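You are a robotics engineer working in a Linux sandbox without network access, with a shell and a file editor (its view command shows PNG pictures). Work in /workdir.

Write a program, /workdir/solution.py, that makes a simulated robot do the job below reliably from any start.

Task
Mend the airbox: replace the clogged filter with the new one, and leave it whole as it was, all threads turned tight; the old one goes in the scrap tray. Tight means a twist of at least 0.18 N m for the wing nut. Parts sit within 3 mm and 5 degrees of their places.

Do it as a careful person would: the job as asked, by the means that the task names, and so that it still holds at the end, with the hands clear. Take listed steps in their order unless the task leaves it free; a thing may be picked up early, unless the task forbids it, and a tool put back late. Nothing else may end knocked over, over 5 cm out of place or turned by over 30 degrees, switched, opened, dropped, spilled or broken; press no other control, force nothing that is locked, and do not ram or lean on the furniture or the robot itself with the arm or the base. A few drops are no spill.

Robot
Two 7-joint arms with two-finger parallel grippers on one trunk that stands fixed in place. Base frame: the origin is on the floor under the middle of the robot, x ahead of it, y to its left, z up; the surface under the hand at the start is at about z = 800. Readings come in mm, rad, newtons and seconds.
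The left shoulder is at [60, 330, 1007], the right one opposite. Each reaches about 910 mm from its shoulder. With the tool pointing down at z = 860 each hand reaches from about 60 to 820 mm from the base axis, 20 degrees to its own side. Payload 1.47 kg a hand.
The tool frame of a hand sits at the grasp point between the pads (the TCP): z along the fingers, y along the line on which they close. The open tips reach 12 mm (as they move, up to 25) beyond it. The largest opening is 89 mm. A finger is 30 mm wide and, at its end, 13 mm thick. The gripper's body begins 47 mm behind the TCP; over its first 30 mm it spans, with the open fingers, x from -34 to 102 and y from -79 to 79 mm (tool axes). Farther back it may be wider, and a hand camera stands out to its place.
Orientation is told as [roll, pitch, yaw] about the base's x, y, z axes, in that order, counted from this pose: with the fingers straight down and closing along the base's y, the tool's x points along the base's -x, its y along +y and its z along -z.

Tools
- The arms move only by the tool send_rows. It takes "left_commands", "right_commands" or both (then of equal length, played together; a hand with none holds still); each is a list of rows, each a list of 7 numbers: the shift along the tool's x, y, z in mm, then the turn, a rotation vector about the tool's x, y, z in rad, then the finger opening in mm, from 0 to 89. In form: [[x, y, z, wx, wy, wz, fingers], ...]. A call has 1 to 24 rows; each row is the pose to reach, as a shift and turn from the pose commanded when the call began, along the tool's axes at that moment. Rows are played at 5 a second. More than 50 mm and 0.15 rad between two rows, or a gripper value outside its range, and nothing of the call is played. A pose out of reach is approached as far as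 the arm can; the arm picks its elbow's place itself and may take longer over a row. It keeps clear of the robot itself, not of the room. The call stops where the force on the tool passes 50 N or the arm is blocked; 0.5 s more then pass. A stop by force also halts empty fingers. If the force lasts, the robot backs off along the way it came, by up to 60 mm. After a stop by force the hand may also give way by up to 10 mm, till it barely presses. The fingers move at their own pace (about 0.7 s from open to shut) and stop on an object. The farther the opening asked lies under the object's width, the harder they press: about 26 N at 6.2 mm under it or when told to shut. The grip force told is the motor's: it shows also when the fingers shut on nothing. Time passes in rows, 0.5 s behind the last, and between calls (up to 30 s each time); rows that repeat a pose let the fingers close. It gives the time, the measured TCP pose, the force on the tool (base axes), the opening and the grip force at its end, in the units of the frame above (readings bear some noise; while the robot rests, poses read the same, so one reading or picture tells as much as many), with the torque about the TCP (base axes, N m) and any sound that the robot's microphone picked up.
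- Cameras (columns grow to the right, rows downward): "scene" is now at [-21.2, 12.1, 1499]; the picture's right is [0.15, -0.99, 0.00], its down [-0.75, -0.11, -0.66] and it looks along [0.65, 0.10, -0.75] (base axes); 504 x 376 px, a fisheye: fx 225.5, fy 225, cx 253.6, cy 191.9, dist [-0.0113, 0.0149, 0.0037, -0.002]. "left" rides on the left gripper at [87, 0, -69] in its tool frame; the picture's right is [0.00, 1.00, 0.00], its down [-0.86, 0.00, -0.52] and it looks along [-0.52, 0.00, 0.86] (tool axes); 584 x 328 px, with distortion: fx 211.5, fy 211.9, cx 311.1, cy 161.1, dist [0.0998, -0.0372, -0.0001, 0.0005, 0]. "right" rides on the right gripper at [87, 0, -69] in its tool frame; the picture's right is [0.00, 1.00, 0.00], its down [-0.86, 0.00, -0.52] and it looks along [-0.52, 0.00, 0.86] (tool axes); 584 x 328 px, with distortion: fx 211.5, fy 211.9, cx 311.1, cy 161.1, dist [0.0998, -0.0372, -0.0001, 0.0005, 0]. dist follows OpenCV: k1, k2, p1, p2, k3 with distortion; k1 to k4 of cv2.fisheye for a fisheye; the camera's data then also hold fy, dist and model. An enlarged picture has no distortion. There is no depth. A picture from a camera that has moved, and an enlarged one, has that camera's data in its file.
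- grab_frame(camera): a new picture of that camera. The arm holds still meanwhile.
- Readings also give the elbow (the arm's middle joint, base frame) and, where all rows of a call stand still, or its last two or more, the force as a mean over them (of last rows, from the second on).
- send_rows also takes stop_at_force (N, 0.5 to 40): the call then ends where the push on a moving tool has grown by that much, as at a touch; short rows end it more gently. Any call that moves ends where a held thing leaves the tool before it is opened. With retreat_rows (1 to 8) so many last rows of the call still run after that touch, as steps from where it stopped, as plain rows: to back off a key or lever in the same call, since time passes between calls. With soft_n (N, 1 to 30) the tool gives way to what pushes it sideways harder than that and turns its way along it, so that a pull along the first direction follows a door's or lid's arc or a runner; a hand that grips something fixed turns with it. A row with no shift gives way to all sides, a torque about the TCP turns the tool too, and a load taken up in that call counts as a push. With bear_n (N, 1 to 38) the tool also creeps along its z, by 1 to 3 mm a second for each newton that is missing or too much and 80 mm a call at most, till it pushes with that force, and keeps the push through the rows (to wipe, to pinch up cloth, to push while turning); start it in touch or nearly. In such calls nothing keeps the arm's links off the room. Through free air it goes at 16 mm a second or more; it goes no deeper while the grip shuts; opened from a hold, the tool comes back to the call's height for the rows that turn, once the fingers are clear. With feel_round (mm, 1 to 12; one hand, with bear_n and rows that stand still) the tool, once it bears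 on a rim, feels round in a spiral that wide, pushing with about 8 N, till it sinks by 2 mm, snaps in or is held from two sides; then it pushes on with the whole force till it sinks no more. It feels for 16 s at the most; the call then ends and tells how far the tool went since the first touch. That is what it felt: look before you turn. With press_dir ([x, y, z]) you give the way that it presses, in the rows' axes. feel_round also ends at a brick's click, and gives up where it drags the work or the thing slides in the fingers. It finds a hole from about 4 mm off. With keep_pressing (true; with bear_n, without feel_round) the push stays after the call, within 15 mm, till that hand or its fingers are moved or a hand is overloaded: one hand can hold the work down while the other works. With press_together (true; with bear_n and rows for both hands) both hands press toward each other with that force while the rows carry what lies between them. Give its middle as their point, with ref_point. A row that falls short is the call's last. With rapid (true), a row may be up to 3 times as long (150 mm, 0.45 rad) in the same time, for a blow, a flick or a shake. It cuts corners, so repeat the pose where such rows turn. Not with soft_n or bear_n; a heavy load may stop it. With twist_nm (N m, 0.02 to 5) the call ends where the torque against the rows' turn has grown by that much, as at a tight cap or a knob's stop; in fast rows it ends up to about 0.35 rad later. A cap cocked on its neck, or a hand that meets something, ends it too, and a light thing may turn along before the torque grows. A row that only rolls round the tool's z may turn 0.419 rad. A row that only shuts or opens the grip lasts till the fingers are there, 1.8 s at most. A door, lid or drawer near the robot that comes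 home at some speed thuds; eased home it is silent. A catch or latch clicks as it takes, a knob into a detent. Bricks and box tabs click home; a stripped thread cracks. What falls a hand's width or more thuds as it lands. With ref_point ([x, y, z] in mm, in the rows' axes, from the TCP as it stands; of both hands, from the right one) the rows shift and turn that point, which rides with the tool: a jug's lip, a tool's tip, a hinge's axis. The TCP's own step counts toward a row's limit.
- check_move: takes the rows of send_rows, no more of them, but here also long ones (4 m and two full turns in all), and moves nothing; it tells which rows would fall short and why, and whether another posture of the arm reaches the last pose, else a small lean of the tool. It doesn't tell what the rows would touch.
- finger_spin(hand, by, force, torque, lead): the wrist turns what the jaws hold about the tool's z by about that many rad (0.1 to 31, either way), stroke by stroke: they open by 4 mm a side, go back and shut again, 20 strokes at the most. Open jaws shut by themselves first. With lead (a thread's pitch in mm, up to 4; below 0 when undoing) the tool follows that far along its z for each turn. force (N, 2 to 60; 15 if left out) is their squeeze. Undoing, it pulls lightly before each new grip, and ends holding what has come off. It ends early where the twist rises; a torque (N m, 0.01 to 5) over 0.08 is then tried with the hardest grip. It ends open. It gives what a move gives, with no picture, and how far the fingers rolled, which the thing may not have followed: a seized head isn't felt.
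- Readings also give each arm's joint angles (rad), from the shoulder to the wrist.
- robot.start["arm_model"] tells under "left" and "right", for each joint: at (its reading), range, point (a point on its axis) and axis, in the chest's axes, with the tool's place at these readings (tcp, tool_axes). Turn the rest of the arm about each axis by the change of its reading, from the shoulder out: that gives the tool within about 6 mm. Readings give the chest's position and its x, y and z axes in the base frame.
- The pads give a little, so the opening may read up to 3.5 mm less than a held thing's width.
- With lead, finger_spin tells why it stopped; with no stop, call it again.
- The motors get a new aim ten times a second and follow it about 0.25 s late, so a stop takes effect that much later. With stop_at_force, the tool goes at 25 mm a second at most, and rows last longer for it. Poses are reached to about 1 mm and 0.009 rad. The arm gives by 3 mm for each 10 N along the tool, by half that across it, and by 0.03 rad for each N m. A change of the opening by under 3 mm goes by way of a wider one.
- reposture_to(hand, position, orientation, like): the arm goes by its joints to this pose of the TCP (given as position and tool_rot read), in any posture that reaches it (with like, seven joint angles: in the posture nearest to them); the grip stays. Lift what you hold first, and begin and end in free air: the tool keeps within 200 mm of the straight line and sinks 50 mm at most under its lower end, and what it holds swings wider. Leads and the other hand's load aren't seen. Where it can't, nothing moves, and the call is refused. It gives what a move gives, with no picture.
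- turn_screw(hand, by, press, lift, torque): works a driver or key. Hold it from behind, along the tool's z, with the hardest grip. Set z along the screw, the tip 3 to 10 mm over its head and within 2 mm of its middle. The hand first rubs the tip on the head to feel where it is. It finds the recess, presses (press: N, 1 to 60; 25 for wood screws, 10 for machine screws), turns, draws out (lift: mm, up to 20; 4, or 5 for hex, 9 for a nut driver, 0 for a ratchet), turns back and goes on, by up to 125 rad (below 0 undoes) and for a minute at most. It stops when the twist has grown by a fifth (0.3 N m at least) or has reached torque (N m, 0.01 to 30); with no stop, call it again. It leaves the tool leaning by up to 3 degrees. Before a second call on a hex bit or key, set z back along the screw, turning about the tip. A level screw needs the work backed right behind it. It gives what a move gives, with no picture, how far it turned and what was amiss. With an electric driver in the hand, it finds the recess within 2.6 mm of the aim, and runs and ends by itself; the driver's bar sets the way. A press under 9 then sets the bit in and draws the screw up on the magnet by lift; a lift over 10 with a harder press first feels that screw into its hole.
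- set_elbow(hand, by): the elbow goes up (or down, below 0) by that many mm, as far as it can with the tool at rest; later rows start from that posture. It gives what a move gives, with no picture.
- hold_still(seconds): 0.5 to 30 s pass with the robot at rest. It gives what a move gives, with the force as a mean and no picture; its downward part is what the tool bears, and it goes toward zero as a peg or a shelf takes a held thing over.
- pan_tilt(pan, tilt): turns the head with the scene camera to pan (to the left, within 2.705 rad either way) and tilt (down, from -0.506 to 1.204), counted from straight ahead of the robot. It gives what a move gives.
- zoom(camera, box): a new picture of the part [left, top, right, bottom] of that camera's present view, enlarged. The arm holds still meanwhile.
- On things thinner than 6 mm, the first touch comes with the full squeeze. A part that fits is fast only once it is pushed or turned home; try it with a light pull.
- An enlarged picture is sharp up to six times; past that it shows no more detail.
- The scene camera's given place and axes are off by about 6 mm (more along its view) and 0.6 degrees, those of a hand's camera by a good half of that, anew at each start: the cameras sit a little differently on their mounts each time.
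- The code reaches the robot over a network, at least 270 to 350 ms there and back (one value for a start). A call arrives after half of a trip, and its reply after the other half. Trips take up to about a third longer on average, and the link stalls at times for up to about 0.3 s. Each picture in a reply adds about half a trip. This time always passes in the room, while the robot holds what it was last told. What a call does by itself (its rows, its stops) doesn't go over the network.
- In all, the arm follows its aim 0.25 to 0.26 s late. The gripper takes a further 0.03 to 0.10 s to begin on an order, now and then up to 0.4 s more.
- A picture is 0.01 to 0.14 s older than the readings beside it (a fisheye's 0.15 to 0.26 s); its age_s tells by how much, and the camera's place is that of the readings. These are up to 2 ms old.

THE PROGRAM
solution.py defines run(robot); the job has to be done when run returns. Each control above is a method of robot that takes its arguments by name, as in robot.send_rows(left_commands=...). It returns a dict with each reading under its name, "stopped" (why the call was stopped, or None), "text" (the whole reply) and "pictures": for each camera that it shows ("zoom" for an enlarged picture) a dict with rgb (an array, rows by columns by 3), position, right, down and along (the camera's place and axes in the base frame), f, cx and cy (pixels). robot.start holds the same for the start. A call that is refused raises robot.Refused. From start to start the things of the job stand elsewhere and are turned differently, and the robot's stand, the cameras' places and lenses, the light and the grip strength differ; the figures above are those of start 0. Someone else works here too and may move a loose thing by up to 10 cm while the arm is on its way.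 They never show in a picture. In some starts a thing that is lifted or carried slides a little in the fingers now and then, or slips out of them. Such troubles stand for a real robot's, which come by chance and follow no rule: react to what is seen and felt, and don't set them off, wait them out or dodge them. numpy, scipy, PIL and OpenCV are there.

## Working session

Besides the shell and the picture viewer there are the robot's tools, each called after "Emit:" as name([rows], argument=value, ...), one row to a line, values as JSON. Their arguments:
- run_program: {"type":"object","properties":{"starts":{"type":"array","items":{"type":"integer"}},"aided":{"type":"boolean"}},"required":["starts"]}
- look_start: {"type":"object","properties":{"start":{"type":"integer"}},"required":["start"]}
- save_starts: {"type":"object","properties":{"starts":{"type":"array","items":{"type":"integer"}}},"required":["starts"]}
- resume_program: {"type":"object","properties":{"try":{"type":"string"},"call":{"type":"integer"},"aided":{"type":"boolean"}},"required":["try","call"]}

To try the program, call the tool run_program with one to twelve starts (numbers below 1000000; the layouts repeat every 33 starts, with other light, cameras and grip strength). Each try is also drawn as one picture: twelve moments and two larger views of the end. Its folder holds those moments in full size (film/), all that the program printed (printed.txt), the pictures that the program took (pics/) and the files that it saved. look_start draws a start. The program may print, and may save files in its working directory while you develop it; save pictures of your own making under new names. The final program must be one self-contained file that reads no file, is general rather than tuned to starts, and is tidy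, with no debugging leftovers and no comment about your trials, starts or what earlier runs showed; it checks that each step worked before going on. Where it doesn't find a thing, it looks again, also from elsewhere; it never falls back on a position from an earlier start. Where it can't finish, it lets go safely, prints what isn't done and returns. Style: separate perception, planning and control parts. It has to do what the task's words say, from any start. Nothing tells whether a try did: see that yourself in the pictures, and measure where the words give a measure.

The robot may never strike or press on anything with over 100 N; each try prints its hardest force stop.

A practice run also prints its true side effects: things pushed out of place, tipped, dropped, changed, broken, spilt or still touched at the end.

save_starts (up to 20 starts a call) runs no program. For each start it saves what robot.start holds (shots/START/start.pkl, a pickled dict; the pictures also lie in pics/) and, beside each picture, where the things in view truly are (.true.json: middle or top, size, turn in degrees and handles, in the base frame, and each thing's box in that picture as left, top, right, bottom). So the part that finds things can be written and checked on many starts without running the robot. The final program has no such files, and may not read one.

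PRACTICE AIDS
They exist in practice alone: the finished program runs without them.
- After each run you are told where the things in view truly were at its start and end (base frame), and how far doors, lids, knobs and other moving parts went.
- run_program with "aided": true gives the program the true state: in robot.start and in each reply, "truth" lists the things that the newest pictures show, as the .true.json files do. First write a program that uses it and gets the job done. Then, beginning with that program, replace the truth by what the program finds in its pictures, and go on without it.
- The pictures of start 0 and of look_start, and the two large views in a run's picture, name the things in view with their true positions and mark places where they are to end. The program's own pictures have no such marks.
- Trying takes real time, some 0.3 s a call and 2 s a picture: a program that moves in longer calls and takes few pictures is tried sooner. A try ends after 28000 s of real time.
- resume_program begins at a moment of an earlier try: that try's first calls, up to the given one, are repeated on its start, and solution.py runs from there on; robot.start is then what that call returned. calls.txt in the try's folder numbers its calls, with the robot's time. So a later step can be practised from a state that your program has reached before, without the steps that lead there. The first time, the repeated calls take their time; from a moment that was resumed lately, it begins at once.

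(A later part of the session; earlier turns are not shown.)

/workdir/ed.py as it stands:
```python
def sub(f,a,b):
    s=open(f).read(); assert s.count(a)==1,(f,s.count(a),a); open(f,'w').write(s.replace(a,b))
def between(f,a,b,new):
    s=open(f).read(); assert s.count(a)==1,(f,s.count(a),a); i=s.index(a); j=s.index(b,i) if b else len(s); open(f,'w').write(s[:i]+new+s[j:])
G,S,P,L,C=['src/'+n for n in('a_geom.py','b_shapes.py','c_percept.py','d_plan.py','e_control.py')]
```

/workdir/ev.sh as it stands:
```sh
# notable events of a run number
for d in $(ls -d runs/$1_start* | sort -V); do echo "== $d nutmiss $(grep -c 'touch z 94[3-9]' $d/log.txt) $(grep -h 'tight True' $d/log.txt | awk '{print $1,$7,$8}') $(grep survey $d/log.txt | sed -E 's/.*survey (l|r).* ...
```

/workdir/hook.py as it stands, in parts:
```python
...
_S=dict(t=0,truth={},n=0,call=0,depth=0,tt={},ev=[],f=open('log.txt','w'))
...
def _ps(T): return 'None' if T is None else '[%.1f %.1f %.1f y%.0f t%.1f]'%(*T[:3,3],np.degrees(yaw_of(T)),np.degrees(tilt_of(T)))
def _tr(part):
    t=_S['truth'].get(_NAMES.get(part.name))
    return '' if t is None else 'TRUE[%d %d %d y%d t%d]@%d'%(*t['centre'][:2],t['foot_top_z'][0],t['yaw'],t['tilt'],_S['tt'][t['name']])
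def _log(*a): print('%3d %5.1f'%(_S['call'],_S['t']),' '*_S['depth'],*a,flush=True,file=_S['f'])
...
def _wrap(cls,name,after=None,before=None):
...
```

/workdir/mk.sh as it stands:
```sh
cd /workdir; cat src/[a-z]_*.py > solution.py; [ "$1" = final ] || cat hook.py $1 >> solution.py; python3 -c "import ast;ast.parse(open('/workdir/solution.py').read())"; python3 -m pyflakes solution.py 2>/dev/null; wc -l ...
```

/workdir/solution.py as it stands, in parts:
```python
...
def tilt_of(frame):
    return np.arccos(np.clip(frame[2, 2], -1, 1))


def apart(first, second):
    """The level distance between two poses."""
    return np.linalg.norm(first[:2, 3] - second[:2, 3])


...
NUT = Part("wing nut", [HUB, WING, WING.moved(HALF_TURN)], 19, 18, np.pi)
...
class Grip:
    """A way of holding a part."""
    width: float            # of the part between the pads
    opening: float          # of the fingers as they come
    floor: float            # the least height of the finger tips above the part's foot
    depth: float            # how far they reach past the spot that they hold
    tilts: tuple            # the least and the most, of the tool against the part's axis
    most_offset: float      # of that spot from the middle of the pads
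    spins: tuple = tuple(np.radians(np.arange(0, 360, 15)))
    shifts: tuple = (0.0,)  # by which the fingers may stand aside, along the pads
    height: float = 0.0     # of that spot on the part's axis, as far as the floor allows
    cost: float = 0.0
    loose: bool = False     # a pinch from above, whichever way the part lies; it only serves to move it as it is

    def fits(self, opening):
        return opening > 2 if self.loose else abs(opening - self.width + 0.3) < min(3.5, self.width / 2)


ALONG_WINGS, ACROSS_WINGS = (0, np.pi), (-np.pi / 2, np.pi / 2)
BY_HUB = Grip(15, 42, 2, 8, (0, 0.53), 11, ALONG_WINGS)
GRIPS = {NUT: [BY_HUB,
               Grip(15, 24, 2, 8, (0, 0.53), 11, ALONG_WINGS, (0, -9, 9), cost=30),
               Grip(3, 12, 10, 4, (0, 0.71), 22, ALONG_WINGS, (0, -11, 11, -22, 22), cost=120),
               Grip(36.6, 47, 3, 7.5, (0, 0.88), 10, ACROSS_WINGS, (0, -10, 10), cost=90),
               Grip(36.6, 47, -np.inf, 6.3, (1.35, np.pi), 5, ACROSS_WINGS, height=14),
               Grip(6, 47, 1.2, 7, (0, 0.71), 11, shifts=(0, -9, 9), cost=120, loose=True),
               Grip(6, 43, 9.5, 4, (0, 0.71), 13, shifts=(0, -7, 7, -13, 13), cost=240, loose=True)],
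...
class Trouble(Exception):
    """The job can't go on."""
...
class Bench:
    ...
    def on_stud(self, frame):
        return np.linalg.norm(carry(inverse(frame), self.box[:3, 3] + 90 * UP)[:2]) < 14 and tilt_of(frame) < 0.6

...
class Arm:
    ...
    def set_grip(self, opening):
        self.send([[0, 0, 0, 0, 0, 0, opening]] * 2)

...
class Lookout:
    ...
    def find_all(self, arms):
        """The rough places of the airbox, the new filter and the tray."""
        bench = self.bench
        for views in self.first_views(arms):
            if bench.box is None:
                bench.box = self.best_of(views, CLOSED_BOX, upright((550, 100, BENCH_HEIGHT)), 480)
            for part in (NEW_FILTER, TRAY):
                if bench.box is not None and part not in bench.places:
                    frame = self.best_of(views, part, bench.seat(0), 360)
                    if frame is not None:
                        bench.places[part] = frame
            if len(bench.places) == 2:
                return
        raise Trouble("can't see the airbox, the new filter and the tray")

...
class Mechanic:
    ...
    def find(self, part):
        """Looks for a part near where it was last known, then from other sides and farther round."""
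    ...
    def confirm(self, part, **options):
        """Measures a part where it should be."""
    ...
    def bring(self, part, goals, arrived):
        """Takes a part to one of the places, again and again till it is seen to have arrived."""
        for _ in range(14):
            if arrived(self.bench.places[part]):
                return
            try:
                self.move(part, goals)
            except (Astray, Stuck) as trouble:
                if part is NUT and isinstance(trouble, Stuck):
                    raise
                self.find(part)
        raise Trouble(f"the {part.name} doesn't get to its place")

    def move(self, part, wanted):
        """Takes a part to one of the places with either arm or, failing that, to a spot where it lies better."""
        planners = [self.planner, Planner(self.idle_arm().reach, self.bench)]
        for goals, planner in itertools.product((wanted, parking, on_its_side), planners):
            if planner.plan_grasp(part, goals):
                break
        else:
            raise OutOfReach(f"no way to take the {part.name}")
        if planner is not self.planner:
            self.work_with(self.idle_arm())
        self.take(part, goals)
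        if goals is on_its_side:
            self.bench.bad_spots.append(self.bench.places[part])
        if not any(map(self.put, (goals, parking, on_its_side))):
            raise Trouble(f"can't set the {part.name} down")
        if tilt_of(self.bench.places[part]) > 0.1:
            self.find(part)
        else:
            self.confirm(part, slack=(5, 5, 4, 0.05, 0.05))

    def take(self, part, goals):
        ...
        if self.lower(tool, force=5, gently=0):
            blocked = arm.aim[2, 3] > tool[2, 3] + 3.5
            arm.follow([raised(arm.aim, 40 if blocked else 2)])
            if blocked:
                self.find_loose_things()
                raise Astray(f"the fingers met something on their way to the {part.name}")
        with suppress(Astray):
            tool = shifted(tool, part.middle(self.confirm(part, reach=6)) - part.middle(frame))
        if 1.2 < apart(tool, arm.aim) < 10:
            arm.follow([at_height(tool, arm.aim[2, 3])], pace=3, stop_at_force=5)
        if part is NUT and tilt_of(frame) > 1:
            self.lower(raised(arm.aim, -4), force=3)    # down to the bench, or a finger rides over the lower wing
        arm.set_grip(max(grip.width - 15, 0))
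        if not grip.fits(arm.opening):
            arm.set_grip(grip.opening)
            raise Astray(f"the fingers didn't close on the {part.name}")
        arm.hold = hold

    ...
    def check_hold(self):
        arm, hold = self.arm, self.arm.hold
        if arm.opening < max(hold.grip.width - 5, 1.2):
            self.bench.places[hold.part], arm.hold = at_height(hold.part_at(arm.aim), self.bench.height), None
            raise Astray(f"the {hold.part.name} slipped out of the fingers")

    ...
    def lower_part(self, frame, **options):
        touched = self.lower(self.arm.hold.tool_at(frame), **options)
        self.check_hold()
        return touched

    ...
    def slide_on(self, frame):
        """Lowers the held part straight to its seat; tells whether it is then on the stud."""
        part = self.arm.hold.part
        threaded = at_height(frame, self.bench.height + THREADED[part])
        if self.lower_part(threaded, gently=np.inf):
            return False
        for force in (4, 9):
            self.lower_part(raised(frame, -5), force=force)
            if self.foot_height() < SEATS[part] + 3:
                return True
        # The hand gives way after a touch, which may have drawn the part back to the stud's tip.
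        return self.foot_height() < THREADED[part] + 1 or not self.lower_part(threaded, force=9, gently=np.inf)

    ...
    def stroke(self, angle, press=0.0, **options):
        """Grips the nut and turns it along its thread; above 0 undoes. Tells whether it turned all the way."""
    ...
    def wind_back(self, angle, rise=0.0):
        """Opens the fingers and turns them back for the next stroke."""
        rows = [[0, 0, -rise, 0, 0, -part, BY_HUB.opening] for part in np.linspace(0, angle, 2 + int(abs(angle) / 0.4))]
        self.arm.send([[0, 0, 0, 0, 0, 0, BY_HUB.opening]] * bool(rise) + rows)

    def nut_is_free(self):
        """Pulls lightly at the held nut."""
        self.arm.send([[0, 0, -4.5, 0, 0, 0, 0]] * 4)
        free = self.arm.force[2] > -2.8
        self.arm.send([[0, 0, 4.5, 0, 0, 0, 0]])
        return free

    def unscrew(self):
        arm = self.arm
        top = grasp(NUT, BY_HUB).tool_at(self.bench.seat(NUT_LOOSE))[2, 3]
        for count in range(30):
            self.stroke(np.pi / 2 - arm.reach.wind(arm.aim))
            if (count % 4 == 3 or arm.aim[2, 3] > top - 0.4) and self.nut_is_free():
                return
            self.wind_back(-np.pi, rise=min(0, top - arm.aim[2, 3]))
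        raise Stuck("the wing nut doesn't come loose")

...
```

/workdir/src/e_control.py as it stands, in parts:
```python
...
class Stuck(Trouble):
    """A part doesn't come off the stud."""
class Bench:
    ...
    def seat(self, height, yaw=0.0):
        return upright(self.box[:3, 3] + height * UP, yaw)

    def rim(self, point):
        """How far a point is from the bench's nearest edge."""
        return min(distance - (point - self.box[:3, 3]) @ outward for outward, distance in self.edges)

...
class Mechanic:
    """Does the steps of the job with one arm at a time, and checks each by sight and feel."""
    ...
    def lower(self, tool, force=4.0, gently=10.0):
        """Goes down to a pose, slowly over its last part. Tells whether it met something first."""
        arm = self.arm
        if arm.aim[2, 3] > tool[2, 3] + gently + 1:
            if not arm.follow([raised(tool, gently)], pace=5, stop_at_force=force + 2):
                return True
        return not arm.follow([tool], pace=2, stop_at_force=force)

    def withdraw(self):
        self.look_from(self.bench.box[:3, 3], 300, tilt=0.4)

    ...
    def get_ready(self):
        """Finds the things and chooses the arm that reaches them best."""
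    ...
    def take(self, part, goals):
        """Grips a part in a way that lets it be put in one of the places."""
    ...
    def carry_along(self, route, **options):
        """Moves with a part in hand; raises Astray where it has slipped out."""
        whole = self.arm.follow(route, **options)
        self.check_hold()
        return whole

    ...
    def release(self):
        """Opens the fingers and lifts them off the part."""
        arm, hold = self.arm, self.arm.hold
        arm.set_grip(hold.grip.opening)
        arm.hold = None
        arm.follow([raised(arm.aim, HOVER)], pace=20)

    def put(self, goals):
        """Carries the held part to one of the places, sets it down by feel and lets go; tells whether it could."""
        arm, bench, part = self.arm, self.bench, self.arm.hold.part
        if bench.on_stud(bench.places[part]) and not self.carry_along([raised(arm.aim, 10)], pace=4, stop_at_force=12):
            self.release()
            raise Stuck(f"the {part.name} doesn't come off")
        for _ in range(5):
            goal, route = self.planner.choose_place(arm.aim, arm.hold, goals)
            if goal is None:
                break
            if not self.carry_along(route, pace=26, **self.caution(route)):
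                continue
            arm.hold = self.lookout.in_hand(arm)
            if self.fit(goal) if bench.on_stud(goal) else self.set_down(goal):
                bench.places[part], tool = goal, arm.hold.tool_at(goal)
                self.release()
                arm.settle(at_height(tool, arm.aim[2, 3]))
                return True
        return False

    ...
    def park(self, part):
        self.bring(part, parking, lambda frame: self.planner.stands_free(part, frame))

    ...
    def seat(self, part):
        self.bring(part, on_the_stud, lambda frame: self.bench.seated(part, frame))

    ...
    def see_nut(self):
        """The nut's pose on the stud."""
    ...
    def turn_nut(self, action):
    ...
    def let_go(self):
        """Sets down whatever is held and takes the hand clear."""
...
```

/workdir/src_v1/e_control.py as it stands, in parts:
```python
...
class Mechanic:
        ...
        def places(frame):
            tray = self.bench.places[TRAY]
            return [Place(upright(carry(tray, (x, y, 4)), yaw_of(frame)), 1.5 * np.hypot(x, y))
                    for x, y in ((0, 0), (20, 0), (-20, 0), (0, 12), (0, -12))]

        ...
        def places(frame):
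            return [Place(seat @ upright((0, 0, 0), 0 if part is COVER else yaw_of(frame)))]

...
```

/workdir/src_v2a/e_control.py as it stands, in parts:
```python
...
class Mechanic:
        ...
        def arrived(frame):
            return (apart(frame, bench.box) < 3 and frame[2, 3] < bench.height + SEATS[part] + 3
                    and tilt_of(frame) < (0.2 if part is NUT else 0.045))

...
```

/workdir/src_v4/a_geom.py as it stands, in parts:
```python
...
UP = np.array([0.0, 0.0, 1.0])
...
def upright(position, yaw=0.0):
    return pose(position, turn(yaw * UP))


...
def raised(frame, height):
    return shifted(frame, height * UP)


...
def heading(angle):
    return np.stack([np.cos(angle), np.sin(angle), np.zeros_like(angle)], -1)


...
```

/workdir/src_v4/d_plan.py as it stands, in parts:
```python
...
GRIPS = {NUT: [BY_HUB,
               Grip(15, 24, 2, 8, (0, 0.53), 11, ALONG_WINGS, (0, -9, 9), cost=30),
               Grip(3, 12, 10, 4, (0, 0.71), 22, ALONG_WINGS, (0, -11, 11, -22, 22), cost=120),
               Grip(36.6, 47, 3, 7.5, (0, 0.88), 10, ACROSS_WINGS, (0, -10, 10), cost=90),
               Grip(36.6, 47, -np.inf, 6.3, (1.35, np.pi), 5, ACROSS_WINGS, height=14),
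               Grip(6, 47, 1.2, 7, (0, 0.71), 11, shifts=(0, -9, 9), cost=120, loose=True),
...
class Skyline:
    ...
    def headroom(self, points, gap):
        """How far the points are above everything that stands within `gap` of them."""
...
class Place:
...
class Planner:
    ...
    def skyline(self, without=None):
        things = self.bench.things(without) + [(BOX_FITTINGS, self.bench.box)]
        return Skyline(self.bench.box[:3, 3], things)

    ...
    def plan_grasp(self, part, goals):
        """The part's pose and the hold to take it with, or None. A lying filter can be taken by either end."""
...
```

```bash
cd /workdir && python3 - <<'E'
from ed import *
sub(L,'''    loose: bool = False     # a pinch from above, whichever way the part lies; it only serves to move it as it is

    def fits(self, opening):
        return opening > 2 if self.loose else abs(opening - self.width + 0.3) < min(3.5, self.width / 2)
''','''    loose: bool = False     # a pinch from above, whichever way the part lies; it only serves to move it as it is
    squeeze: float = 15.0   # how far under the width the fingers are told to shut: little on thin edges

    @property
    def shut(self):
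        return max(self.width - self.squeeze, 0)

    def is_empty(self, opening):
        return opening < max(self.width - 5, self.shut + 1.2)

    def fits(self, opening):
        near = opening > 2 if self.loose else abs(opening - self.width + 0.3) < min(3.5, self.width / 2)
        return near and not self.is_empty(opening)
''')
sub(L,'''(0, -10, 10), cost=90),''','''(0, -10, 10), cost=90, squeeze=3.6),''')
sub(L,'''ACROSS_WINGS, height=14),''','''ACROSS_WINGS, height=14, squeeze=3.6),''')
sub(C,'''        arm.set_grip(max(grip.width - 15, 0))
''','''        arm.set_grip(grip.shut)
''')
sub(C,'''        if arm.opening < max(hold.grip.width - 5, 1.2):
''','''        if hold.grip.is_empty(arm.opening):
''')
sub(C,'''        if 1.2 < apart(tool, arm.aim) < 10:
''','''        if 3.5 < apart(tool, arm.aim) < 10:
''')
sub(C,'''                self.move(part, goals)
            except (Astray, Stuck) as trouble:
                if part is NUT and isinstance(trouble, Stuck):
                    raise
                self.find(part)
''','''                self.move(part, goals)
                if tilt_of(self.bench.places[part]) < 0.1 and arrived(self.confirm(part, slack=(5, 5, 4, 0.05, 0.05))):
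                    return
            except (Astray, Stuck) as trouble:
                if part is NUT and isinstance(trouble, Stuck):
                    raise
            self.find(part)
''')
sub(C,'''            raise Trouble(f"can't set the {part.name} down")
        if tilt_of(self.bench.places[part]) > 0.1:
            self.find(part)
        else:
            self.confirm(part, slack=(5, 5, 4, 0.05, 0.05))
''','''            raise Trouble(f"can't set the {part.name} down")
''')
sub(C,'''        if self.lower_part(threaded, gently=np.inf):
            return False
''','''        if self.lower_part(threaded, gently=np.inf) or self.arm.force[2] > 5:
            return False
''')
sub(C,'''and self.nut_is_free():
                return
            self.wind_back(-np.pi, rise''','''and self.nut_is_free():
                self.stroke(0.5)        # well past the thread's end, so that it doesn't catch again
                return
            self.wind_back(-np.pi, rise''')
sub(C,'''        bench = self.bench
        for _ in range(4):
            try:
                if bench.on_stud(bench.places[NUT]):''','''        bench = self.bench
        for _ in range(6):
            try:
                if bench.on_stud(bench.places[NUT]):''')
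E
bash mk.sh final; awk 'length>120{print NR": "$0}' solution.py; grep -h "stroke" runs/034_start1{23,24,28}/log.txt | head -20 | cut -c1-100; grep -h "TOOK wing nut" runs/034_*/log.txt | cut -c1-70
```

```text
1804 solution.py
 65 138.2   stroke 0.38 z 935.0 True open 14.9 F [-0.6 -0.2  1.3] T 0.04 TRUE[615 92 908 y-113 t0]@6
 67 144.4   stroke 3.14 z 935.5 True open 15.0 F [ 3.3  0.2 -0.1] T -0.01 TRUE[615 92 908 y67 t0]@67
 69 150.6   stroke 3.14 z 936.0 True open 14.6 F [0.7 2.  1.2] T 0.04 TRUE[615 92 909 y-113 t0]@69
 71 156.8   stroke 3.14 z 936.5 True open 14.9 F [0.7 2.2 0.3] T -0.03 TRUE[615 92 909 y67 t0]@71
 75 165.6   stroke 3.14 z 937.0 True open 14.5 F [-0.9  1.9  3.3] T -0.01 TRUE[615 92 910 y-114 t0]@
 77 172.3   stroke 3.14 z 937.5 True open 14.9 F [2.4 1.6 0.1] T 0.05 TRUE[615 92 910 y67 t0]@77
 79 178.7   stroke 3.14 z 938.0 True open 14.8 F [-0.5  1.8  2.7] T -0.03 TRUE[615 92 911 y-113 t0]@
 81 185.3   stroke 3.14 z 938.5 True open 14.6 F [1.8 2.4 0.6] T -0.06 TRUE[615 92 911 y66 t0]@81
 85 194.3   stroke 3.14 z 939.0 True open 14.9 F [2.6 1.5 0. ] T -0.06 TRUE[615 92 912 y-114 t0]@85
 87 200.7   stroke 3.14 z 939.5 True open 14.7 F [ 2.2  1.4 -0.1] T 0.0 TRUE[615 92 912 y66 t0]@87
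 89 207.1   stroke 3.14 z 940.0 True open 14.8 F [2.4 2.1 0. ] T 0.07 TRUE[615 92 913 y-115 t0]@89
 91 213.5   stroke 3.14 z 940.5 True open 14.7 F [0.7 0.3 0.5] T 0.03 TRUE[615 92 913 y65 t0]@91
 95 222.6   stroke 3.14 z 941.0 True open 14.6 F [ 1.6  2.  -0.2] T 0.0 TRUE[615 92 914 y-115 t0]@95
234 489.1   stroke -1.39 z 939.5 True open 14.9 F [2.  2.4 1.9] T 0.05 TRUE[615 92 914 y67 t0]@234
236 495.7   stroke -3.14 z 939.0 True open 14.7 F [1.  2.5 1.9] T 0.0 TRUE[615 92 913 y-113 t0]@236
241 506.7   stroke -3.14 z 939.7 True open 14.8 F [ 2.5  2.4 -0.6] T 0.04 TRUE[615 92 913 y67 t0]@24
243 513.1   stroke -3.14 z 939.2 True open 14.8 F [ 2.1  1.2 -0.6] T 0.0 TRUE[615 92 912 y-112 t0]@2
245 519.3   stroke -3.14 z 938.7 True open 14.7 F [ 1.8  1.8 -0.3] T -0.02 TRUE[615 92 912 y68 t0]@2
247 526.3   stroke -3.14 z 938.2 True open 14.7 F [-2.2  2.2  0.6] T 0.03 TRUE[615 92 911 y-112 t0]@
249 532.5   stroke -3.14 z 937.7 True open 14.8 F [ 1.2  1.9 -0.2] T 0.03 TRUE[615 92 911 y68 t0]@24
111 257.6    TOOK wing nut g0 tilt 0 wind 1.5 stretch 0.86 open 14.8 F
214 458.3    TOOK wing nut g0 tilt 0 wind -0.0 stretch 0.68 open 14.5 
111 262.1    TOOK wing nut g0 tilt 0 wind 1.5 stretch 0.91 open 14.7 F
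213 460.0    TOOK wing nut g0 tilt 0 wind -0.0 stretch 0.77 open 15.1 
115 300.4    TOOK wing nut g0 tilt 0 wind 1.6 stretch 0.86 open 14.9 F
234 552.4    TOOK wing nut g0 tilt 20 wind 0.1 stretch 0.94 open 14.7 
115 271.6    TOOK wing nut g0 tilt 0 wind 1.5 stretch 0.46 open 14.7 F
235 527.5    TOOK wing nut g0 tilt 0 wind -0.0 stretch 0.51 open 14.6 
119 275.1    TOOK wing nut g0 tilt 10 wind 1.5 stretch 0.94 open 14.6 
220 470.9    TOOK wing nut g0 tilt 0 wind 0.0 stretch 0.90 open 14.8 F
115 278.1    TOOK wing nut g0 tilt 10 wind 1.2 stretch 0.87 open 14.8 
215 483.0    TOOK wing nut g0 tilt 0 wind 0.0 stretch 0.74 open 14.9 F
115 271.1    TOOK wing nut g0 tilt 0 wind 1.3 stretch 0.91 open 15.0 F
232 491.3    TOOK wing nut g0 tilt 0 wind 0.0 stretch 0.86 open 14.7 F
254 529.3    TOOK wing nut g0 tilt 0 wind 0.2 stretch 0.92 open 15.2 F
111 264.6    TOOK wing nut g0 tilt 0 wind 1.4 stretch 0.91 open 14.7 F
212 466.9    TOOK wing nut g0 tilt 0 wind 0.5 stretch 0.93 open 14.5 F
115 279.3    TOOK wing nut g0 tilt 0 wind 1.4 stretch 0.46 open 14.8 F
135 368.9    TOOK wing nut g0 tilt 10 wind 1.4 stretch 0.45 open 14.9 
172 461.5    TOOK wing nut g0 tilt 0 wind 1.4 stretch 0.46 open 15.0 F
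209 549.9    TOOK wing nut g0 tilt 0 wind 1.4 stretch 0.46 open 14.7 F
337 804.2    TOOK wing nut g0 tilt 0 wind -0.0 stretch 0.41 open 14.9 
111 259.7    TOOK wing nut g0 tilt 0 wind -1.6 stretch 0.89 open 14.9 
193 670.4    TOOK wing nut g5 tilt 133 wind 0.4 stretch 0.91 open 12.5
219 767.9    TOOK wing nut g4 tilt 100 wind 1.2 stretch 0.95 open 37.2
111 264.0    TOOK wing nut g0 tilt 10 wind -1.5 stretch 0.82 open 14.8
212 469.2    TOOK wing nut g0 tilt 0 wind 0.0 stretch 0.92 open 15.3 F
116 275.6    TOOK wing nut g0 tilt 0 wind 1.3 stretch 0.82 open 14.9 F
230 500.4    TOOK wing nut g0 tilt 0 wind -0.0 stretch 0.80 open 14.8 
```

```bash
cd /workdir && cat mess.py; nproc; uptime
```

```text
def _run(robot):
    m=Mechanic(robot); rng=_S['rng']; b=m.bench; t0=_tm.process_time()
    find=Mechanic.find
    def limited(s,p):
        if _S['call']>560 or _tm.process_time()-t0>1000: raise Trouble('harness limit')
        find(s,p)
    Mechanic.find=limited
    def mess(part,tilt):
        sky=m.planner.skyline(without=part); pl=[]
        while len(pl)<10:
            pt=b.box[:3,3]+rng.uniform(70,175)*heading(rng.uniform(0,7))
            if b.rim(pt)>40+part.radius and sky.headroom(pt+UP+part.cloud*(1.15,1.15,0),6)>0: pl.append(Place(upright(pt,rng.uniform(0,7)),40*len(pl),30,tilt))
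        goals=lambda p,q,f:pl
        if not m.planner.plan_grasp(part,goals): _log('MESS none',part.name); return
        try:
            m.take(part,goals); m.put(goals)
        except Astray: pass
        m.withdraw(); _log('MESS',part.name,_tr(part)); m.find(part)
    try:
        m.get_ready(); m.turn_nut(m.unscrew); b.places[NUT]=m.see_nut(); m.park(NUT)
        mess(NUT,1.1)
        if rng.random()<0.4: mess(NUT,2.1)
        m.free_nut()
        mess(COVER,1.2)
        if rng.random()<0.5: mess(COVER,rng.choice([2.2,2.9]))
        m.park(COVER); mess(OLD_FILTER,1.2); m.scrap(OLD_FILTER); mess(NEW_FILTER,1.2)
        m.refit(NEW_FILTER); m.refit(COVER); m.seat(NUT); _log('ALLDONE')
    except Trouble as e: print('Stopped',e); _log('STOPPED',e)
    m.let_go()
2
 17:49:17 up  1:31,  0 users,  load average: 0.12, 0.42, 0.74
```

```bash
cd /workdir && cat > mess2.py <<'E'

def _run(robot):
    m=Mechanic(robot); rng=_S['rng']; b=m.bench; t0=_tm.process_time()
    find=Mechanic.find
    def limited(s,p):
        if _S['call']>400 or _tm.process_time()-t0>700: raise Trouble('harness limit')
        find(s,p)
    Mechanic.find=limited
    def mess(part,tilt):
        sky=m.planner.skyline(without=part); pl=[]
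        while len(pl)<10:
            pt=b.box[:3,3]+rng.uniform(100,175)*heading(rng.uniform(0,7))
            if b.rim(pt)>90+part.radius and sky.headroom(pt+UP+part.cloud*(1.15,1.15,0),10)>0: pl.append(Place(upright(pt,rng.uniform(0,7)),40*len(pl),30,tilt))
        goals=lambda p,q,f:pl
        if not m.planner.plan_grasp(part,goals): _log('MESS none',part.name); return
        try:
            m.take(part,goals); m.put(goals)
        except Astray: pass
        m.withdraw(); _log('MESS',part.name,_tr(part)); m.find(part)
    try:
        m.get_ready(); m.turn_nut(m.unscrew); b.places[NUT]=m.see_nut(); m.park(NUT)
        mess(NUT,1.1); m.park(NUT); _log('FREED',_tr(NUT))
        mess(NUT,1.1); m.seat(NUT); _log('SEATED',_tr(NUT)); m.park(NUT)
        for g in GRIPS[NUT][:3]: g.cost+=500
        m.seat(NUT); _log('SEATED',_tr(NUT))
    except Trouble as e: print('Stopped',e); _log('STOPPED',e)
    m.let_go()
E
bash mk.sh mess2.py
```

```text
1907 solution.py
```

Emit:
run_program(starts=[4,21,131,132], aided=true)

```text
start 4: the program ran to its end; ended at 495 s after 219 calls; force stops 0; side effects: none; picture: runs/035_start4/film.png
truly, at the start (base frame, mm): new filter middle [622.0, 446.0, 829.0], turned -112.0 degrees; grey airbox cover middle [520.0, 350.0, 870.0], turned -90.0 degrees; wing nut middle [520.0, 350.0, 917.0], turned -90.0 degrees; scrap tray top [614.0, 165.0, 804.0], turned -111.0 degrees
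truly, at the end (base frame, mm): new filter middle [622.0, 446.0, 829.0], turned -112.0 degrees; grey airbox cover middle [520.0, 350.0, 870.0], turned -90.0 degrees; wing nut middle [520.0, 350.0, 923.0], turned 22.0 degrees; scrap tray top [614.0, 165.0, 804.0], turned -111.0 degrees; scrap tray middle [614.0, 165.0, 815.0], turned -111.0 degrees
truly, parts that move: gear selector star turns from 0 (shut) to 216 (open) degrees: 0 at the start, 0 to 0 on the way, 0 at the end; crankshaft turns from 0 (shut) to 360 (open) degrees: 0 at the start, 0 to 0 on the way, 0 at the end; right carton flap turns from 0 (shut) to 190 (open) degrees: -0 at the start, -0 to -0 on the way, -0 at the end; main shaft turns from 0 (shut) to 360 (open) degrees: 0 at the start, 0 to 0 on the way, 0 at the end

start 21: the program ran to its end; ended at 436 s after 194 calls; force stops 0; side effects: none; picture: runs/035_start21/film.png
truly, at the start (base frame, mm): new filter middle [670.0, 91.0, 829.0], turned -14.0 degrees; grey airbox cover middle [544.0, 21.0, 870.0], turned -135.0 degrees; wing nut middle [544.0, 21.0, 917.0], turned -135.0 degrees; scrap tray top [460.0, -187.0, 804.0], turned -113.0 degrees; scrap tray middle [460.0, -187.0, 815.0], turned -113.0 degrees
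truly, at the end (base frame, mm): new filter middle [670.0, 91.0, 829.0], turned -14.0 degrees; grey airbox cover middle [544.0, 21.0, 870.0], turned -135.0 degrees; wing nut middle [544.0, 21.0, 923.0], turned -47.0 degrees; scrap tray top [460.0, -187.0, 804.0], turned -113.0 degrees; scrap tray middle [460.0, -187.0, 815.0], turned -113.0 degrees
truly, parts that move: gear selector star turns from 0 (shut) to 216 (open) degrees: 0 at the start, 0 to 0 on the way, 0 at the end; crankshaft turns from 0 (shut) to 360 (open) degrees: 0 at the start, 0 to 0 on the way, 0 at the end; main shaft turns from 0 (shut) to 360 (open) degrees: 0 at the start, 0 to 0 on the way, 0 at the end

start 131: the program ran to its end; ended at 277 s after 121 calls; force stops 0; side effects: none; picture: runs/035_start131/film.png
truly, at the start (base frame, mm): new filter middle [452.0, 553.0, 829.0], turned 168.0 degrees; grey airbox cover middle [370.0, 350.0, 870.0], turned -90.0 degrees; wing nut middle [370.0, 350.0, 917.0], turned -90.0 degrees; scrap tray top [440.0, 173.0, 804.0], turned -103.0 degrees; scrap tray middle [440.0, 173.0, 815.0], turned -103.0 degrees; bolt dish middle [620.0, 555.0, 821.0], turned -90.0 degrees; cover bolt middle [746.0, 357.0, 938.0], turned -90.0 degrees
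truly, at the end (base frame, mm): new filter middle [452.0, 553.0, 829.0], turned 168.0 degrees; grey airbox cover middle [370.0, 350.0, 870.0], turned -90.0 degrees; wing nut middle [370.0, 350.0, 923.0], turned 113.0 degrees; scrap tray top [440.0, 173.0, 804.0], turned -103.0 degrees; scrap tray middle [440.0, 173.0, 815.0], turned -103.0 degrees
truly, parts that move: gear selector star turns from 0 (shut) to 216 (open) degrees: 0 at the start, 0 to 0 on the way, 0 at the end; crankshaft turns from 0 (shut) to 360 (open) degrees: 0 at the start, 0 to 0 on the way, 0 at the end; right carton flap turns from 0 (shut) to 190 (open) degrees: -0 at the start, -0 to -0 on the way, -0 at the end
Stopped the wing nut doesn't come off

start 132: the program ran to its end; ended at 887 s after 347 calls; force stops 0; side effects: none; picture: runs/035_start132/film.png
truly, at the start (base frame, mm): new filter middle [788.0, 101.0, 829.0], turned -101.0 degrees; grey airbox cover middle [651.0, 127.0, 870.0], turned -135.0 degrees; wing nut middle [651.0, 127.0, 917.0], turned -135.0 degrees; scrap tray top [528.0, -10.0, 804.0], turned -137.0 degrees; scrap tray middle [528.0, -10.0, 815.0], turned -137.0 degrees
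truly, at the end (base frame, mm): new filter middle [788.0, 101.0, 829.0], turned -101.0 degrees; grey airbox cover middle [650.0, 127.0, 870.0], turned -135.0 degrees; wing nut middle [651.0, 127.0, 923.0], turned -8.0 degrees; scrap tray top [528.0, -10.0, 804.0], turned -137.0 degrees; scrap tray middle [528.0, -10.0, 815.0], turned -137.0 degrees
truly, parts that move: gear selector star turns from 0 (shut) to 216 (open) degrees: 0 at the start, 0 to 0 on the way, 0 at the end; crankshaft turns from 0 (shut) to 360 (open) degrees: 0 at the start, 0 to 0 on the way, 0 at the end; main shaft turns from 0 (shut) to 360 (open) degrees: 0 at the start, 0 to 0 on the way, 0 at the end; right carton flap turns from 0 (shut) to 190 (open) degrees: -0 at the start, -0 to -0 on the way, -0 at the end
```

```bash
cd /workdir; bash ev.sh 035 "TOOK|PUT|MESS|FREED|SEATED" 50 | cut -c1-150; tail -22 runs/035_start131/log.txt | sed -E 's/ +/ /g' | cut -c1-200
```

```text
== runs/035_start4 nutmiss 0  l n 9 res 0.4 edges [(180, 136)]
116 257.2 TOOK wing nut g0 tilt 0 wind -1.6 stretch 0.66 open 14.8 F [1. 0.3 0.3]
124 276.9 PUT wing nut [520.3 504.9 800.1 y-159 t0.0] TRUE[520 505 800 y-159 t0]@124
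135 301.2 TOOK wing nut g1 tilt 0 wind 0.0 stretch 0.67 open 14.7 F [ 1. 0.2 -0.2]
142 317.3 PUT wing nut [561.4 502.2 811.5 y-172 t63.0] TRUE[567 502 800 y-176 t0]@142
145 322.1 MESS wing nut TRUE[567 502 800 y-176 t0]@145
147 325.6 ! send_rows ['left hand out of reach, approached as far as the arm can: row 7 (row 7: joint 6 at its end (1 is at the shoulder); short by 7.
148 328.0 ! send_rows ['left hand out of reach, approached as far as the arm can: row 2 (row 2: joint 5, 6, 7 at its end (1 is at the shoulder); short
157 350.8 FREED TRUE[567 502 800 y-176 t0]@157
157 350.8 MESS none wing nut
166 387.3 TOOK wing nut g0 tilt 0 wind -0.3 stretch 0.72 open 14.9 F [0.1 0.6 0.3]
175 402.6 PUT wing nut [520.3 349.9 914.1 y4 t0.0] TRUE[520 350 914 y-176 t0]@175
177 403.6 SEATED TRUE[520 350 914 y-176 t0]@177
186 426.1 TOOK wing nut g0 tilt 0 wind 0.0 stretch 0.65 open 15.0 F [-0.7 1. 0. ]
194 444.1 PUT wing nut [520.3 504.9 800.1 y21 t0.0] TRUE[521 505 800 y-159 t0]@194
205 468.3 TOOK wing nut g3 tilt 0 wind 1.6 stretch 0.65 open 36.9 F [ 0.1 -0.1 -0.8]
215 487.8 PUT wing nut [520.3 349.9 914.1 y-159 t0.0] TRUE[520 350 914 y22 t0]@215
217 488.8 SEATED TRUE[520 350 914 y22 t0]@217
== runs/035_start21 nutmiss 2  l n 9 res 0.5 edges [(135, 142)]
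112 256.8 TOOK wing nut g0 tilt 0 wind 1.5 stretch 0.82 open 14.7 F [ 0.7 -1.2 0.2]
120 277.0 PUT wing nut [408.4 -28.0 800.1 y-46 t0.0] TRUE[409 -29 800 y133 t0]@120
122 278.2 MESS none wing nut
122 278.2 FREED TRUE[409 -29 800 y133 t0]@122
122 278.2 MESS none wing nut
131 306.3 TOOK wing nut g0 tilt 0 wind -0.0 stretch 0.66 open 14.8 F [0.4 0.1 0.4]
150 338.5 PUT wing nut [544.6 21.6 914.1 y-46 t0.0] TRUE[544 21 914 y133 t0]@150
152 339.6 SEATED TRUE[544 21 914 y133 t0]@152
161 363.4 TOOK wing nut g0 tilt 20 wind -0.3 stretch 0.69 open 14.9 F [-0.5 -0.6 0.7]
169 382.1 PUT wing nut [408.4 -28.0 800.1 y-46 t0.0] TRUE[410 -28 800 y134 t0]@169
180 408.0 TOOK wing nut g3 tilt 0 wind -1.6 stretch 0.66 open 36.8 F [ 1. 0. -0.8]
190 428.3 PUT wing nut [544.6 21.6 914.1 y134 t0.0] TRUE[544 21 914 y-47 t0]@190
192 429.4 SEATED TRUE[544 21 914 y-47 t0]@192
== runs/035_start131 nutmiss 0  l n 8 res 0.5 edges [(180, 139)]
116 268.6 TOOK wing nut g0 tilt 0 wind -1.2 stretch 0.46 open 14.8 F [ 1.6 0.1 -0.4]
119 272.8 PUT wing nut [370.0 349.9 913.7 y113 t0.0] TRUE[370 350 914 y113 t0]@119
119 272.8 EXC put Stuck the wing nut doesn't come off
== runs/035_start132 nutmiss 4  l n 9 res 0.6 edges [(135, 139), (-135, 352)]
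112 246.4 TOOK wing nut g0 tilt 0 wind -1.1 stretch 0.89 open 14.7 F [1.8 0. 0. ]
120 266.0 PUT wing nut [730.9 222.6 800.0 y-159 t0.0] TRUE[731 223 800 y21 t0]@120
131 288.0 TOOK wing nut g1 tilt 0 wind 0.5 stretch 0.95 open 14.8 F [ 0.6 0.5 -0.2]
138 304.9 PUT wing nut [791.4 218.6 811.4 y169 t63.0] TRUE[797 217 800 y-16 t0]@138
141 310.6 MESS wing nut TRUE[797 217 800 y-16 t0]@141
150 330.3 FREED TRUE[797 217 800 y-16 t0]@150
160 364.8 EXC take Astray the fingers didn't close on the wing nut
162 369.0 MESS wing nut TRUE[798 219 800 y-25 t0]@162
180 419.8 TOOK wing nut g0 tilt 20 wind -0.3 stretch 0.92 open 14.8 F [-0.1 -0.3 -0.5]
181 423.1 ! send_rows stopped in row 11 (left hand): the held thing left the tool 
181 423.1 EXC put Astray the wing nut slipped out of the fingers
200 511.5 TOOK wing nut g4 tilt 110 wind 1.3 stretch 0.95 open 36.5 F [0.6 0.3 2.7]
207 527.5 PUT wing nut [703.6 218.7 807.5 y150 t90.0] TRUE[707 227 796 y-29 t90]@207
223 580.7 JUMP wing nut [707.0, 227.0, 807.0] -> [638.0, 230.0, 807.0] tilt 90
225 581.7 measure wing nut None 0.01 guess [702.3 218.6 807.6 y152 t91.0] TRUE[638 230 796 y17 t90]@225
228 588.3 EXC take Astray the fingers didn't close on the wing nut
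247 672.0 TOOK wing nut g4 tilt 90 wind 2.1 stretch 0.78 open 36.3 F [ 0.6 -0.1 1.5]
254 691.7 PUT wing nut [695.5 263.6 803.9 y87 t31.5] TRUE[695 265 800 y-90 t0]@254
273 744.3 TOOK wing nut g0 tilt 0 wind 1.7 stretch 0.87 open 14.9 F [0.3 0.2 0.9]
293 778.7 PUT wing nut [650.6 126.9 914.0 y-90 t0.0] TRUE[651 127 914 y90 t0]@293
295 779.7 SEATED TRUE[651 127 914 y90 t0]@295
304 802.4 TOOK wing nut g0 tilt 0 wind -1.2 stretch 0.89 open 14.9 F [2.3 0. 0.3]
312 821.2 PUT wing nut [700.2 263.1 800.0 y-6 t0.0] TRUE[701 264 800 y174 t0]@312
323 844.6 TOOK wing nut g3 tilt 0 wind 1.6 stretch 0.88 open 36.8 F [ 0. -0.1 -0.3]
343 879.5 PUT wing nut [650.6 126.9 914.0 y174 t0.0] TRUE[651 127 914 y-8 t0]@343
345 880.6 SEATED TRUE[651 127 914 y-8 t0]@345
 77 169.8 stroke 3.14 z 937.5 True open 14.7 F [ 1.4 -1.2 -0.6] T 0.06 TRUE[370 350 910 y91 t0]@77
 79 176.2 stroke 3.14 z 938.0 True open 14.7 F [0.4 0.7 0.3] T 0.01 TRUE[370 350 911 y-90 t0]@79
 81 182.6 stroke 3.14 z 938.5 True open 14.5 F [ 0.6 -0.1 0.5] T 0.03 TRUE[370 350 911 y90 t0]@81
 83 185.3 free False
 85 192.0 stroke 3.14 z 939.0 True open 14.6 F [-0.9 -0.2 0. ] T 0.05 TRUE[370 350 912 y-90 t0]@85
 87 198.5 stroke 3.14 z 939.5 True open 14.8 F [-0.1 0.3 -0.1] T 0.05 TRUE[370 350 912 y89 t0]@87
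 89 204.9 stroke 3.14 z 940.0 True open 15.1 F [0. 0.4 1.3] T 0.02 TRUE[370 350 913 y-92 t0]@89
 91 211.6 stroke 3.14 z 940.5 True open 14.9 F [-0.4 -0.1 -0.8] T 0.05 TRUE[370 350 913 y88 t0]@91
 93 214.5 free False
 95 220.8 stroke 3.14 z 941.0 True open 15.1 F [ 0. 0.3 -0.2] T 0.03 TRUE[370 350 914 y-94 t0]@95
 97 223.6 free False
 99 230.2 stroke 3.14 z 941.5 True open 14.9 F [-0.2 -0.3 0.9] T -0.01 TRUE[370 350 915 y86 t0]@99
101 233.1 free True
102 235.0 stroke 0.50 z 941.6 True open 14.9 F [-0.6 -1.2 0.2] T 0.02 TRUE[370 350 915 y114 t0]@102
107 243.0 measure wing nut [369.8 349.9 913.2 y113 t0.0] 0.61 guess [370.2 350.0 914.0 y0 t0.0] TRUE[370 350 914 y113 t0]@107
111 258.9 measure wing nut [369.8 350.1 913.9 y114 t0.0] 0.69 guess [370.2 350.0 914.0 y113 t0.0] TRUE[370 350 914 y113 t0]@111
115 265.1 measure wing nut [370.0 349.9 913.7 y113 t0.0] 0.68 guess [369.8 350.1 913.9 y114 t0.0] TRUE[370 350 914 y113 t0]@115
116 268.6 TOOK wing nut g0 tilt 0 wind -1.2 stretch 0.46 open 14.8 F [ 1.6 0.1 -0.4] q [0.677, -0.677, -0.66, 2.588, -0.433, 1.154, -0.84]
119 272.8 PUT wing nut [370.0 349.9 913.7 y113 t0.0] TRUE[370 350 914 y113 t0]@119
119 272.8 EXC put Stuck the wing nut doesn't come off
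119 272.8 STOPPED the wing nut doesn't come off
121 277.1 END cpu 85 ['TRUE[370 350 914 y113 t0]@121', 'TRUE[370 350 831 y-90 t0]@121', 'TRUE[452 553 800 y168 t0]@121', '', 'TRUE[440 173 800 y-103 t0]@121']
```

```bash
cd /workdir && sed -n '110,122p' runs/035_start131/calls.txt; cat > solution.py <<'E'
def run(robot):
    s=robot.start
    print({k:v for k,v in s.items() if k.startswith('left')})
    def go(rows,**k):
        r=robot.send_rows(left_commands=rows,**k)
        t=[x for x in r.get('truth',[]) if x['name']=='wing nut']
        print(r['stopped'],r['left_position'],r['left_tool_rot'],r['left_wrist_force'],r['left_torque'],r['left_joint angles'],t and (t[0].get('centre'),t[0].get('yaw'),t[0].get('tilt')))
        return r
    go([[0,0,-3.33*i,0,0,0,0] for i in (1,2,3)],stop_at_force=12)
    for i in range(6):
        r=go([[0,0,-1.5,0,0,0,0]]*3)
        if r['left_wrist_force'][2]<-15: break
E
```

```text
110 258.9 s reposture_to
111 259.3 s zoom
112 261.7 s send_rows
113 264.0 s send_rows
114 265.1 s send_rows
115 265.5 s zoom
116 268.6 s send_rows
117 270.1 s send_rows
118 271.6 s send_rows
119 272.8 s send_rows
120 273.9 s send_rows
121 277.1 s send_rows
```

Emit:
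resume_program(try="035_start131", call=116, aided=true)

```text
start 131: the program ran to its end; ended at 272 s after 7 calls; force stops 0; side effects: af nut is still touched; picture: runs/036_start131/film.png
truly, at the start (base frame, mm): new filter middle [452.0, 553.0, 829.0], turned 168.0 degrees; grey airbox cover middle [370.0, 350.0, 870.0], turned -90.0 degrees; wing nut middle [370.0, 350.0, 917.0], turned -90.0 degrees; scrap tray top [440.0, 173.0, 804.0], turned -103.0 degrees; scrap tray middle [440.0, 173.0, 815.0], turned -103.0 degrees; bolt dish middle [620.0, 555.0, 821.0], turned -90.0 degrees; cover bolt middle [746.0, 357.0, 938.0], turned -90.0 degrees
truly, at the end (base frame, mm): new filter middle [452.0, 553.0, 829.0], turned 168.0 degrees; grey airbox cover middle [370.0, 350.0, 870.0], turned -90.0 degrees; wing nut middle [370.0, 350.0, 932.0], turned 94.0 degrees; scrap tray top [440.0, 173.0, 804.0], turned -103.0 degrees; scrap tray middle [440.0, 173.0, 815.0], turned -103.0 degrees; bolt dish middle [620.0, 555.0, 821.0], turned -90.0 degrees; cover bolt middle [746.0, 357.0, 938.0], turned -90.0 degrees; cover bolt middle [740.0, 220.0, 938.0], turned -90.0 degrees; gear selector star middle [762.0, 260.0, 913.0], turned to 0.0 degrees (shut 0.0, open 216.0); spanner middle [680.0, 85.0, 803.0], turned 2.0 degrees
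truly, parts that move: gear selector star turns from 0 (shut) to 216 (open) degrees: 0 at the start, 0 to 0 on the way, 0 at the end; crankshaft turns from 0 (shut) to 360 (open) degrees: 0 at the start, 0 to 0 on the way, 0 at the end; right carton flap turns from 0 (shut) to 190 (open) degrees: -0 at the start, -0 to -0 on the way, -0 at the end
{'left_position': [371.5, 351.6, 941.3], 'left_tool_rot': [-0.002, 0.0, 1.952], 'left_wrist_force': [1.2, -0.1, -0.2], 'left_mean force': [0.53, 0.03, 0.18], 'left_torque': [0.06, -0.01, -0.9], 'left_opening': 16.6, 'left_grip_force': 27.8, 'left_joint angles': [0.682, -0.679, -0.661, 2.588, -0.436, 1.155, -0.866], 'left_elbow': [-35.0, 450.3, 1261.6], "left joints allow a turn about the tool's z of": [2.967, -5.411]}
stopped in row 3 (left hand): the force on the tool changed by as much as was asked; the commanded pose now lies on the row's line, as far along as the tool got [371.5, 351.8, 941.3] [-0.004, 0.004, 1.961] [1.7, -0.4, 0.5] [0.05, 0.06, -0.19] [0.677, -0.679, -0.66, 2.59, -0.435, 1.152, -0.86] ([370.0, 350.0, 923.0], 92.0, 0)
None [369.9, 349.4, 943.2] [-0.003, 0.003, 1.981] [0.1, -0.5, 0.1] [-0.03, 0.05, 0.0] [0.672, -0.679, -0.653, 2.585, -0.428, 1.157, -0.845] ([370.0, 350.0, 925.0], 94.0, 0)
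None [370.0, 349.8, 945.2] [-0.003, 0.001, 1.981] [0.7, 0.8, 0.3] [-0.03, 0.02, -0.01] [0.672, -0.681, -0.651, 2.583, -0.428, 1.162, -0.846] ([370.0, 350.0, 926.0], 94.0, 0)
None [370.4, 351.0, 944.8] [-0.003, 0.001, 1.981] [0.2, -0.7, -0.1] [0.01, 0.0, -0.02] [0.672, -0.681, -0.649, 2.581, -0.428, 1.164, -0.846] ([370.0, 350.0, 927.0], 94.0, 0)
None [369.8, 349.6, 947.3] [-0.003, 0.001, 1.981] [0.5, -0.3, 0.1] [0.03, 0.01, 0.0] [0.672, -0.682, -0.646, 2.576, -0.426, 1.171, -0.846] ([370.0, 350.0, 929.0], 94.0, 0)
None [368.8, 349.7, 947.0] [-0.003, 0.001, 1.981] [0.3, -0.1, -0.4] [-0.01, 0.01, 0.03] [0.67, -0.686, -0.644, 2.574, -0.424, 1.175, -0.846] ([370.0, 350.0, 930.0], 94.0, 0)
None [370.5, 349.1, 950.3] [-0.003, 0.001, 1.981] [0.2, 0.2, -0.5] [0.01, -0.01, 0.03] [0.67, -0.686, -0.642, 2.571, -0.422, 1.18, -0.848] ([370.0, 350.0, 932.0], 94.0, 0)
```

```bash
cd /workdir && python3 - <<'E'
from ed import *
sub(C,'''        if bench.on_stud(bench.places[part]) and not self.carry_along([raised(arm.aim, 10)], pace=4, stop_at_force=12):
            self.release()
            raise Stuck(f"the {part.name} doesn't come off")
''','''        if bench.on_stud(bench.places[part]):
            self.draw_off()
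''')
sub(C,'''    def put(self, goals):
''','''    def draw_off(self):
        """Lifts the held part off its seat with a light pull. Where it catches, it is eased and tried again."""
        part, clear = self.arm.hold.part, raised(self.arm.aim, 10)
        if not any(self.carry_along([clear], pace=pace, stop_at_force=12) for pace in (4, 1.5, 1.5)):
            self.release()
            raise Stuck(f"the {part.name} doesn't come off")

    def put(self, goals):
''')
E
cat > lift.py <<'E'

_wrap(Mechanic,'carry_along',lambda r,s,route,**k:_log('carry',r,k,_ps(s.arm.measured),s.arm.force,s.arm.torque,s.arm.opening,_tr(NUT)))
def _run(robot):
    m=Mechanic(robot); b=m.bench
    try:
        m.get_ready(); m.turn_nut(m.unscrew); b.places[NUT]=m.see_nut()
        for i in range(5):
            m.take(NUT,parking); z=m.arm.aim
            m.draw_off(); m.lower(raised(z,-3)); m.release(); b.places[NUT]=m.see_nut()
    except Trouble as e: print('Stopped',e); _log('STOPPED',e)
    m.let_go()
E
bash mk.sh lift.py
```

```text
1897 solution.py
```

Emit:
run_program(starts=[131,12], aided=true)

```text
start 131: the program ran to its end; ended at 422 s after 198 calls; force stops 0; side effects: none; picture: runs/037_start131/film.png
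truly, at the start (base frame, mm): new filter middle [452.0, 553.0, 829.0], turned 168.0 degrees; grey airbox cover middle [370.0, 350.0, 870.0], turned -90.0 degrees; wing nut middle [370.0, 350.0, 917.0], turned -90.0 degrees; scrap tray top [440.0, 173.0, 804.0], turned -103.0 degrees; scrap tray middle [440.0, 173.0, 815.0], turned -103.0 degrees; bolt dish middle [620.0, 555.0, 821.0], turned -90.0 degrees; cover bolt middle [746.0, 357.0, 938.0], turned -90.0 degrees
truly, at the end (base frame, mm): new filter middle [452.0, 553.0, 829.0], turned 168.0 degrees; grey airbox cover middle [370.0, 350.0, 870.0], turned -90.0 degrees; wing nut middle [370.0, 350.0, 923.0], turned 122.0 degrees; scrap tray top [440.0, 173.0, 804.0], turned -103.0 degrees; scrap tray middle [440.0, 173.0, 815.0], turned -103.0 degrees
truly, parts that move: gear selector star turns from 0 (shut) to 216 (open) degrees: 0 at the start, 0 to 0 on the way, 0 at the end; crankshaft turns from 0 (shut) to 360 (open) degrees: 0 at the start, 0 to 0 on the way, 0 at the end; right carton flap turns from 0 (shut) to 190 (open) degrees: -0 at the start, -0 to -0 on the way, -0 at the end

start 12: the program ran to its end; ended at 408 s after 196 calls; force stops 0; side effects: none; picture: runs/037_start12/film.png
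truly, at the start (base frame, mm): new filter middle [572.0, 433.0, 829.0], turned 90.0 degrees; grey airbox cover middle [370.0, 350.0, 870.0], turned -90.0 degrees; wing nut middle [370.0, 350.0, 917.0], turned -90.0 degrees; scrap tray top [388.0, 156.0, 804.0], turned -112.0 degrees; scrap tray middle [388.0, 156.0, 815.0], turned -112.0 degrees; bolt dish middle [620.0, 555.0, 821.0], turned -90.0 degrees; cover bolt middle [745.0, 357.0, 938.0], turned -90.0 degrees; cover bolt middle [740.0, 220.0, 938.0], turned -90.0 degrees; spanner middle [680.0, 40.0, 804.0], turned 2.0 degrees; spanner middle [680.0, 85.0, 803.0], turned 2.0 degrees; gear selector star middle [762.0, 260.0, 913.0], turned to 0.0 degrees (shut 0.0, open 216.0)
truly, at the end (base frame, mm): new filter middle [572.0, 433.0, 829.0], turned 90.0 degrees; grey airbox cover middle [370.0, 350.0, 870.0], turned -90.0 degrees; wing nut middle [370.0, 350.0, 923.0], turned 110.0 degrees; scrap tray top [388.0, 156.0, 804.0], turned -112.0 degrees; scrap tray middle [388.0, 156.0, 815.0], turned -112.0 degrees
truly, parts that move: gear selector star turns from 0 (shut) to 216 (open) degrees: 0 at the start, 0 to 0 on the way, 0 at the end; crankshaft turns from 0 (shut) to 360 (open) degrees: 0 at the start, 0 to 0 on the way, 0 at the end; main shaft turns from 0 (shut) to 360 (open) degrees: 0 at the start, 0 to 0 on the way, 0 at the end; right carton flap turns from 0 (shut) to 190 (open) degrees: -0 at the start, -0 to -0 on the way, -0 at the end
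```

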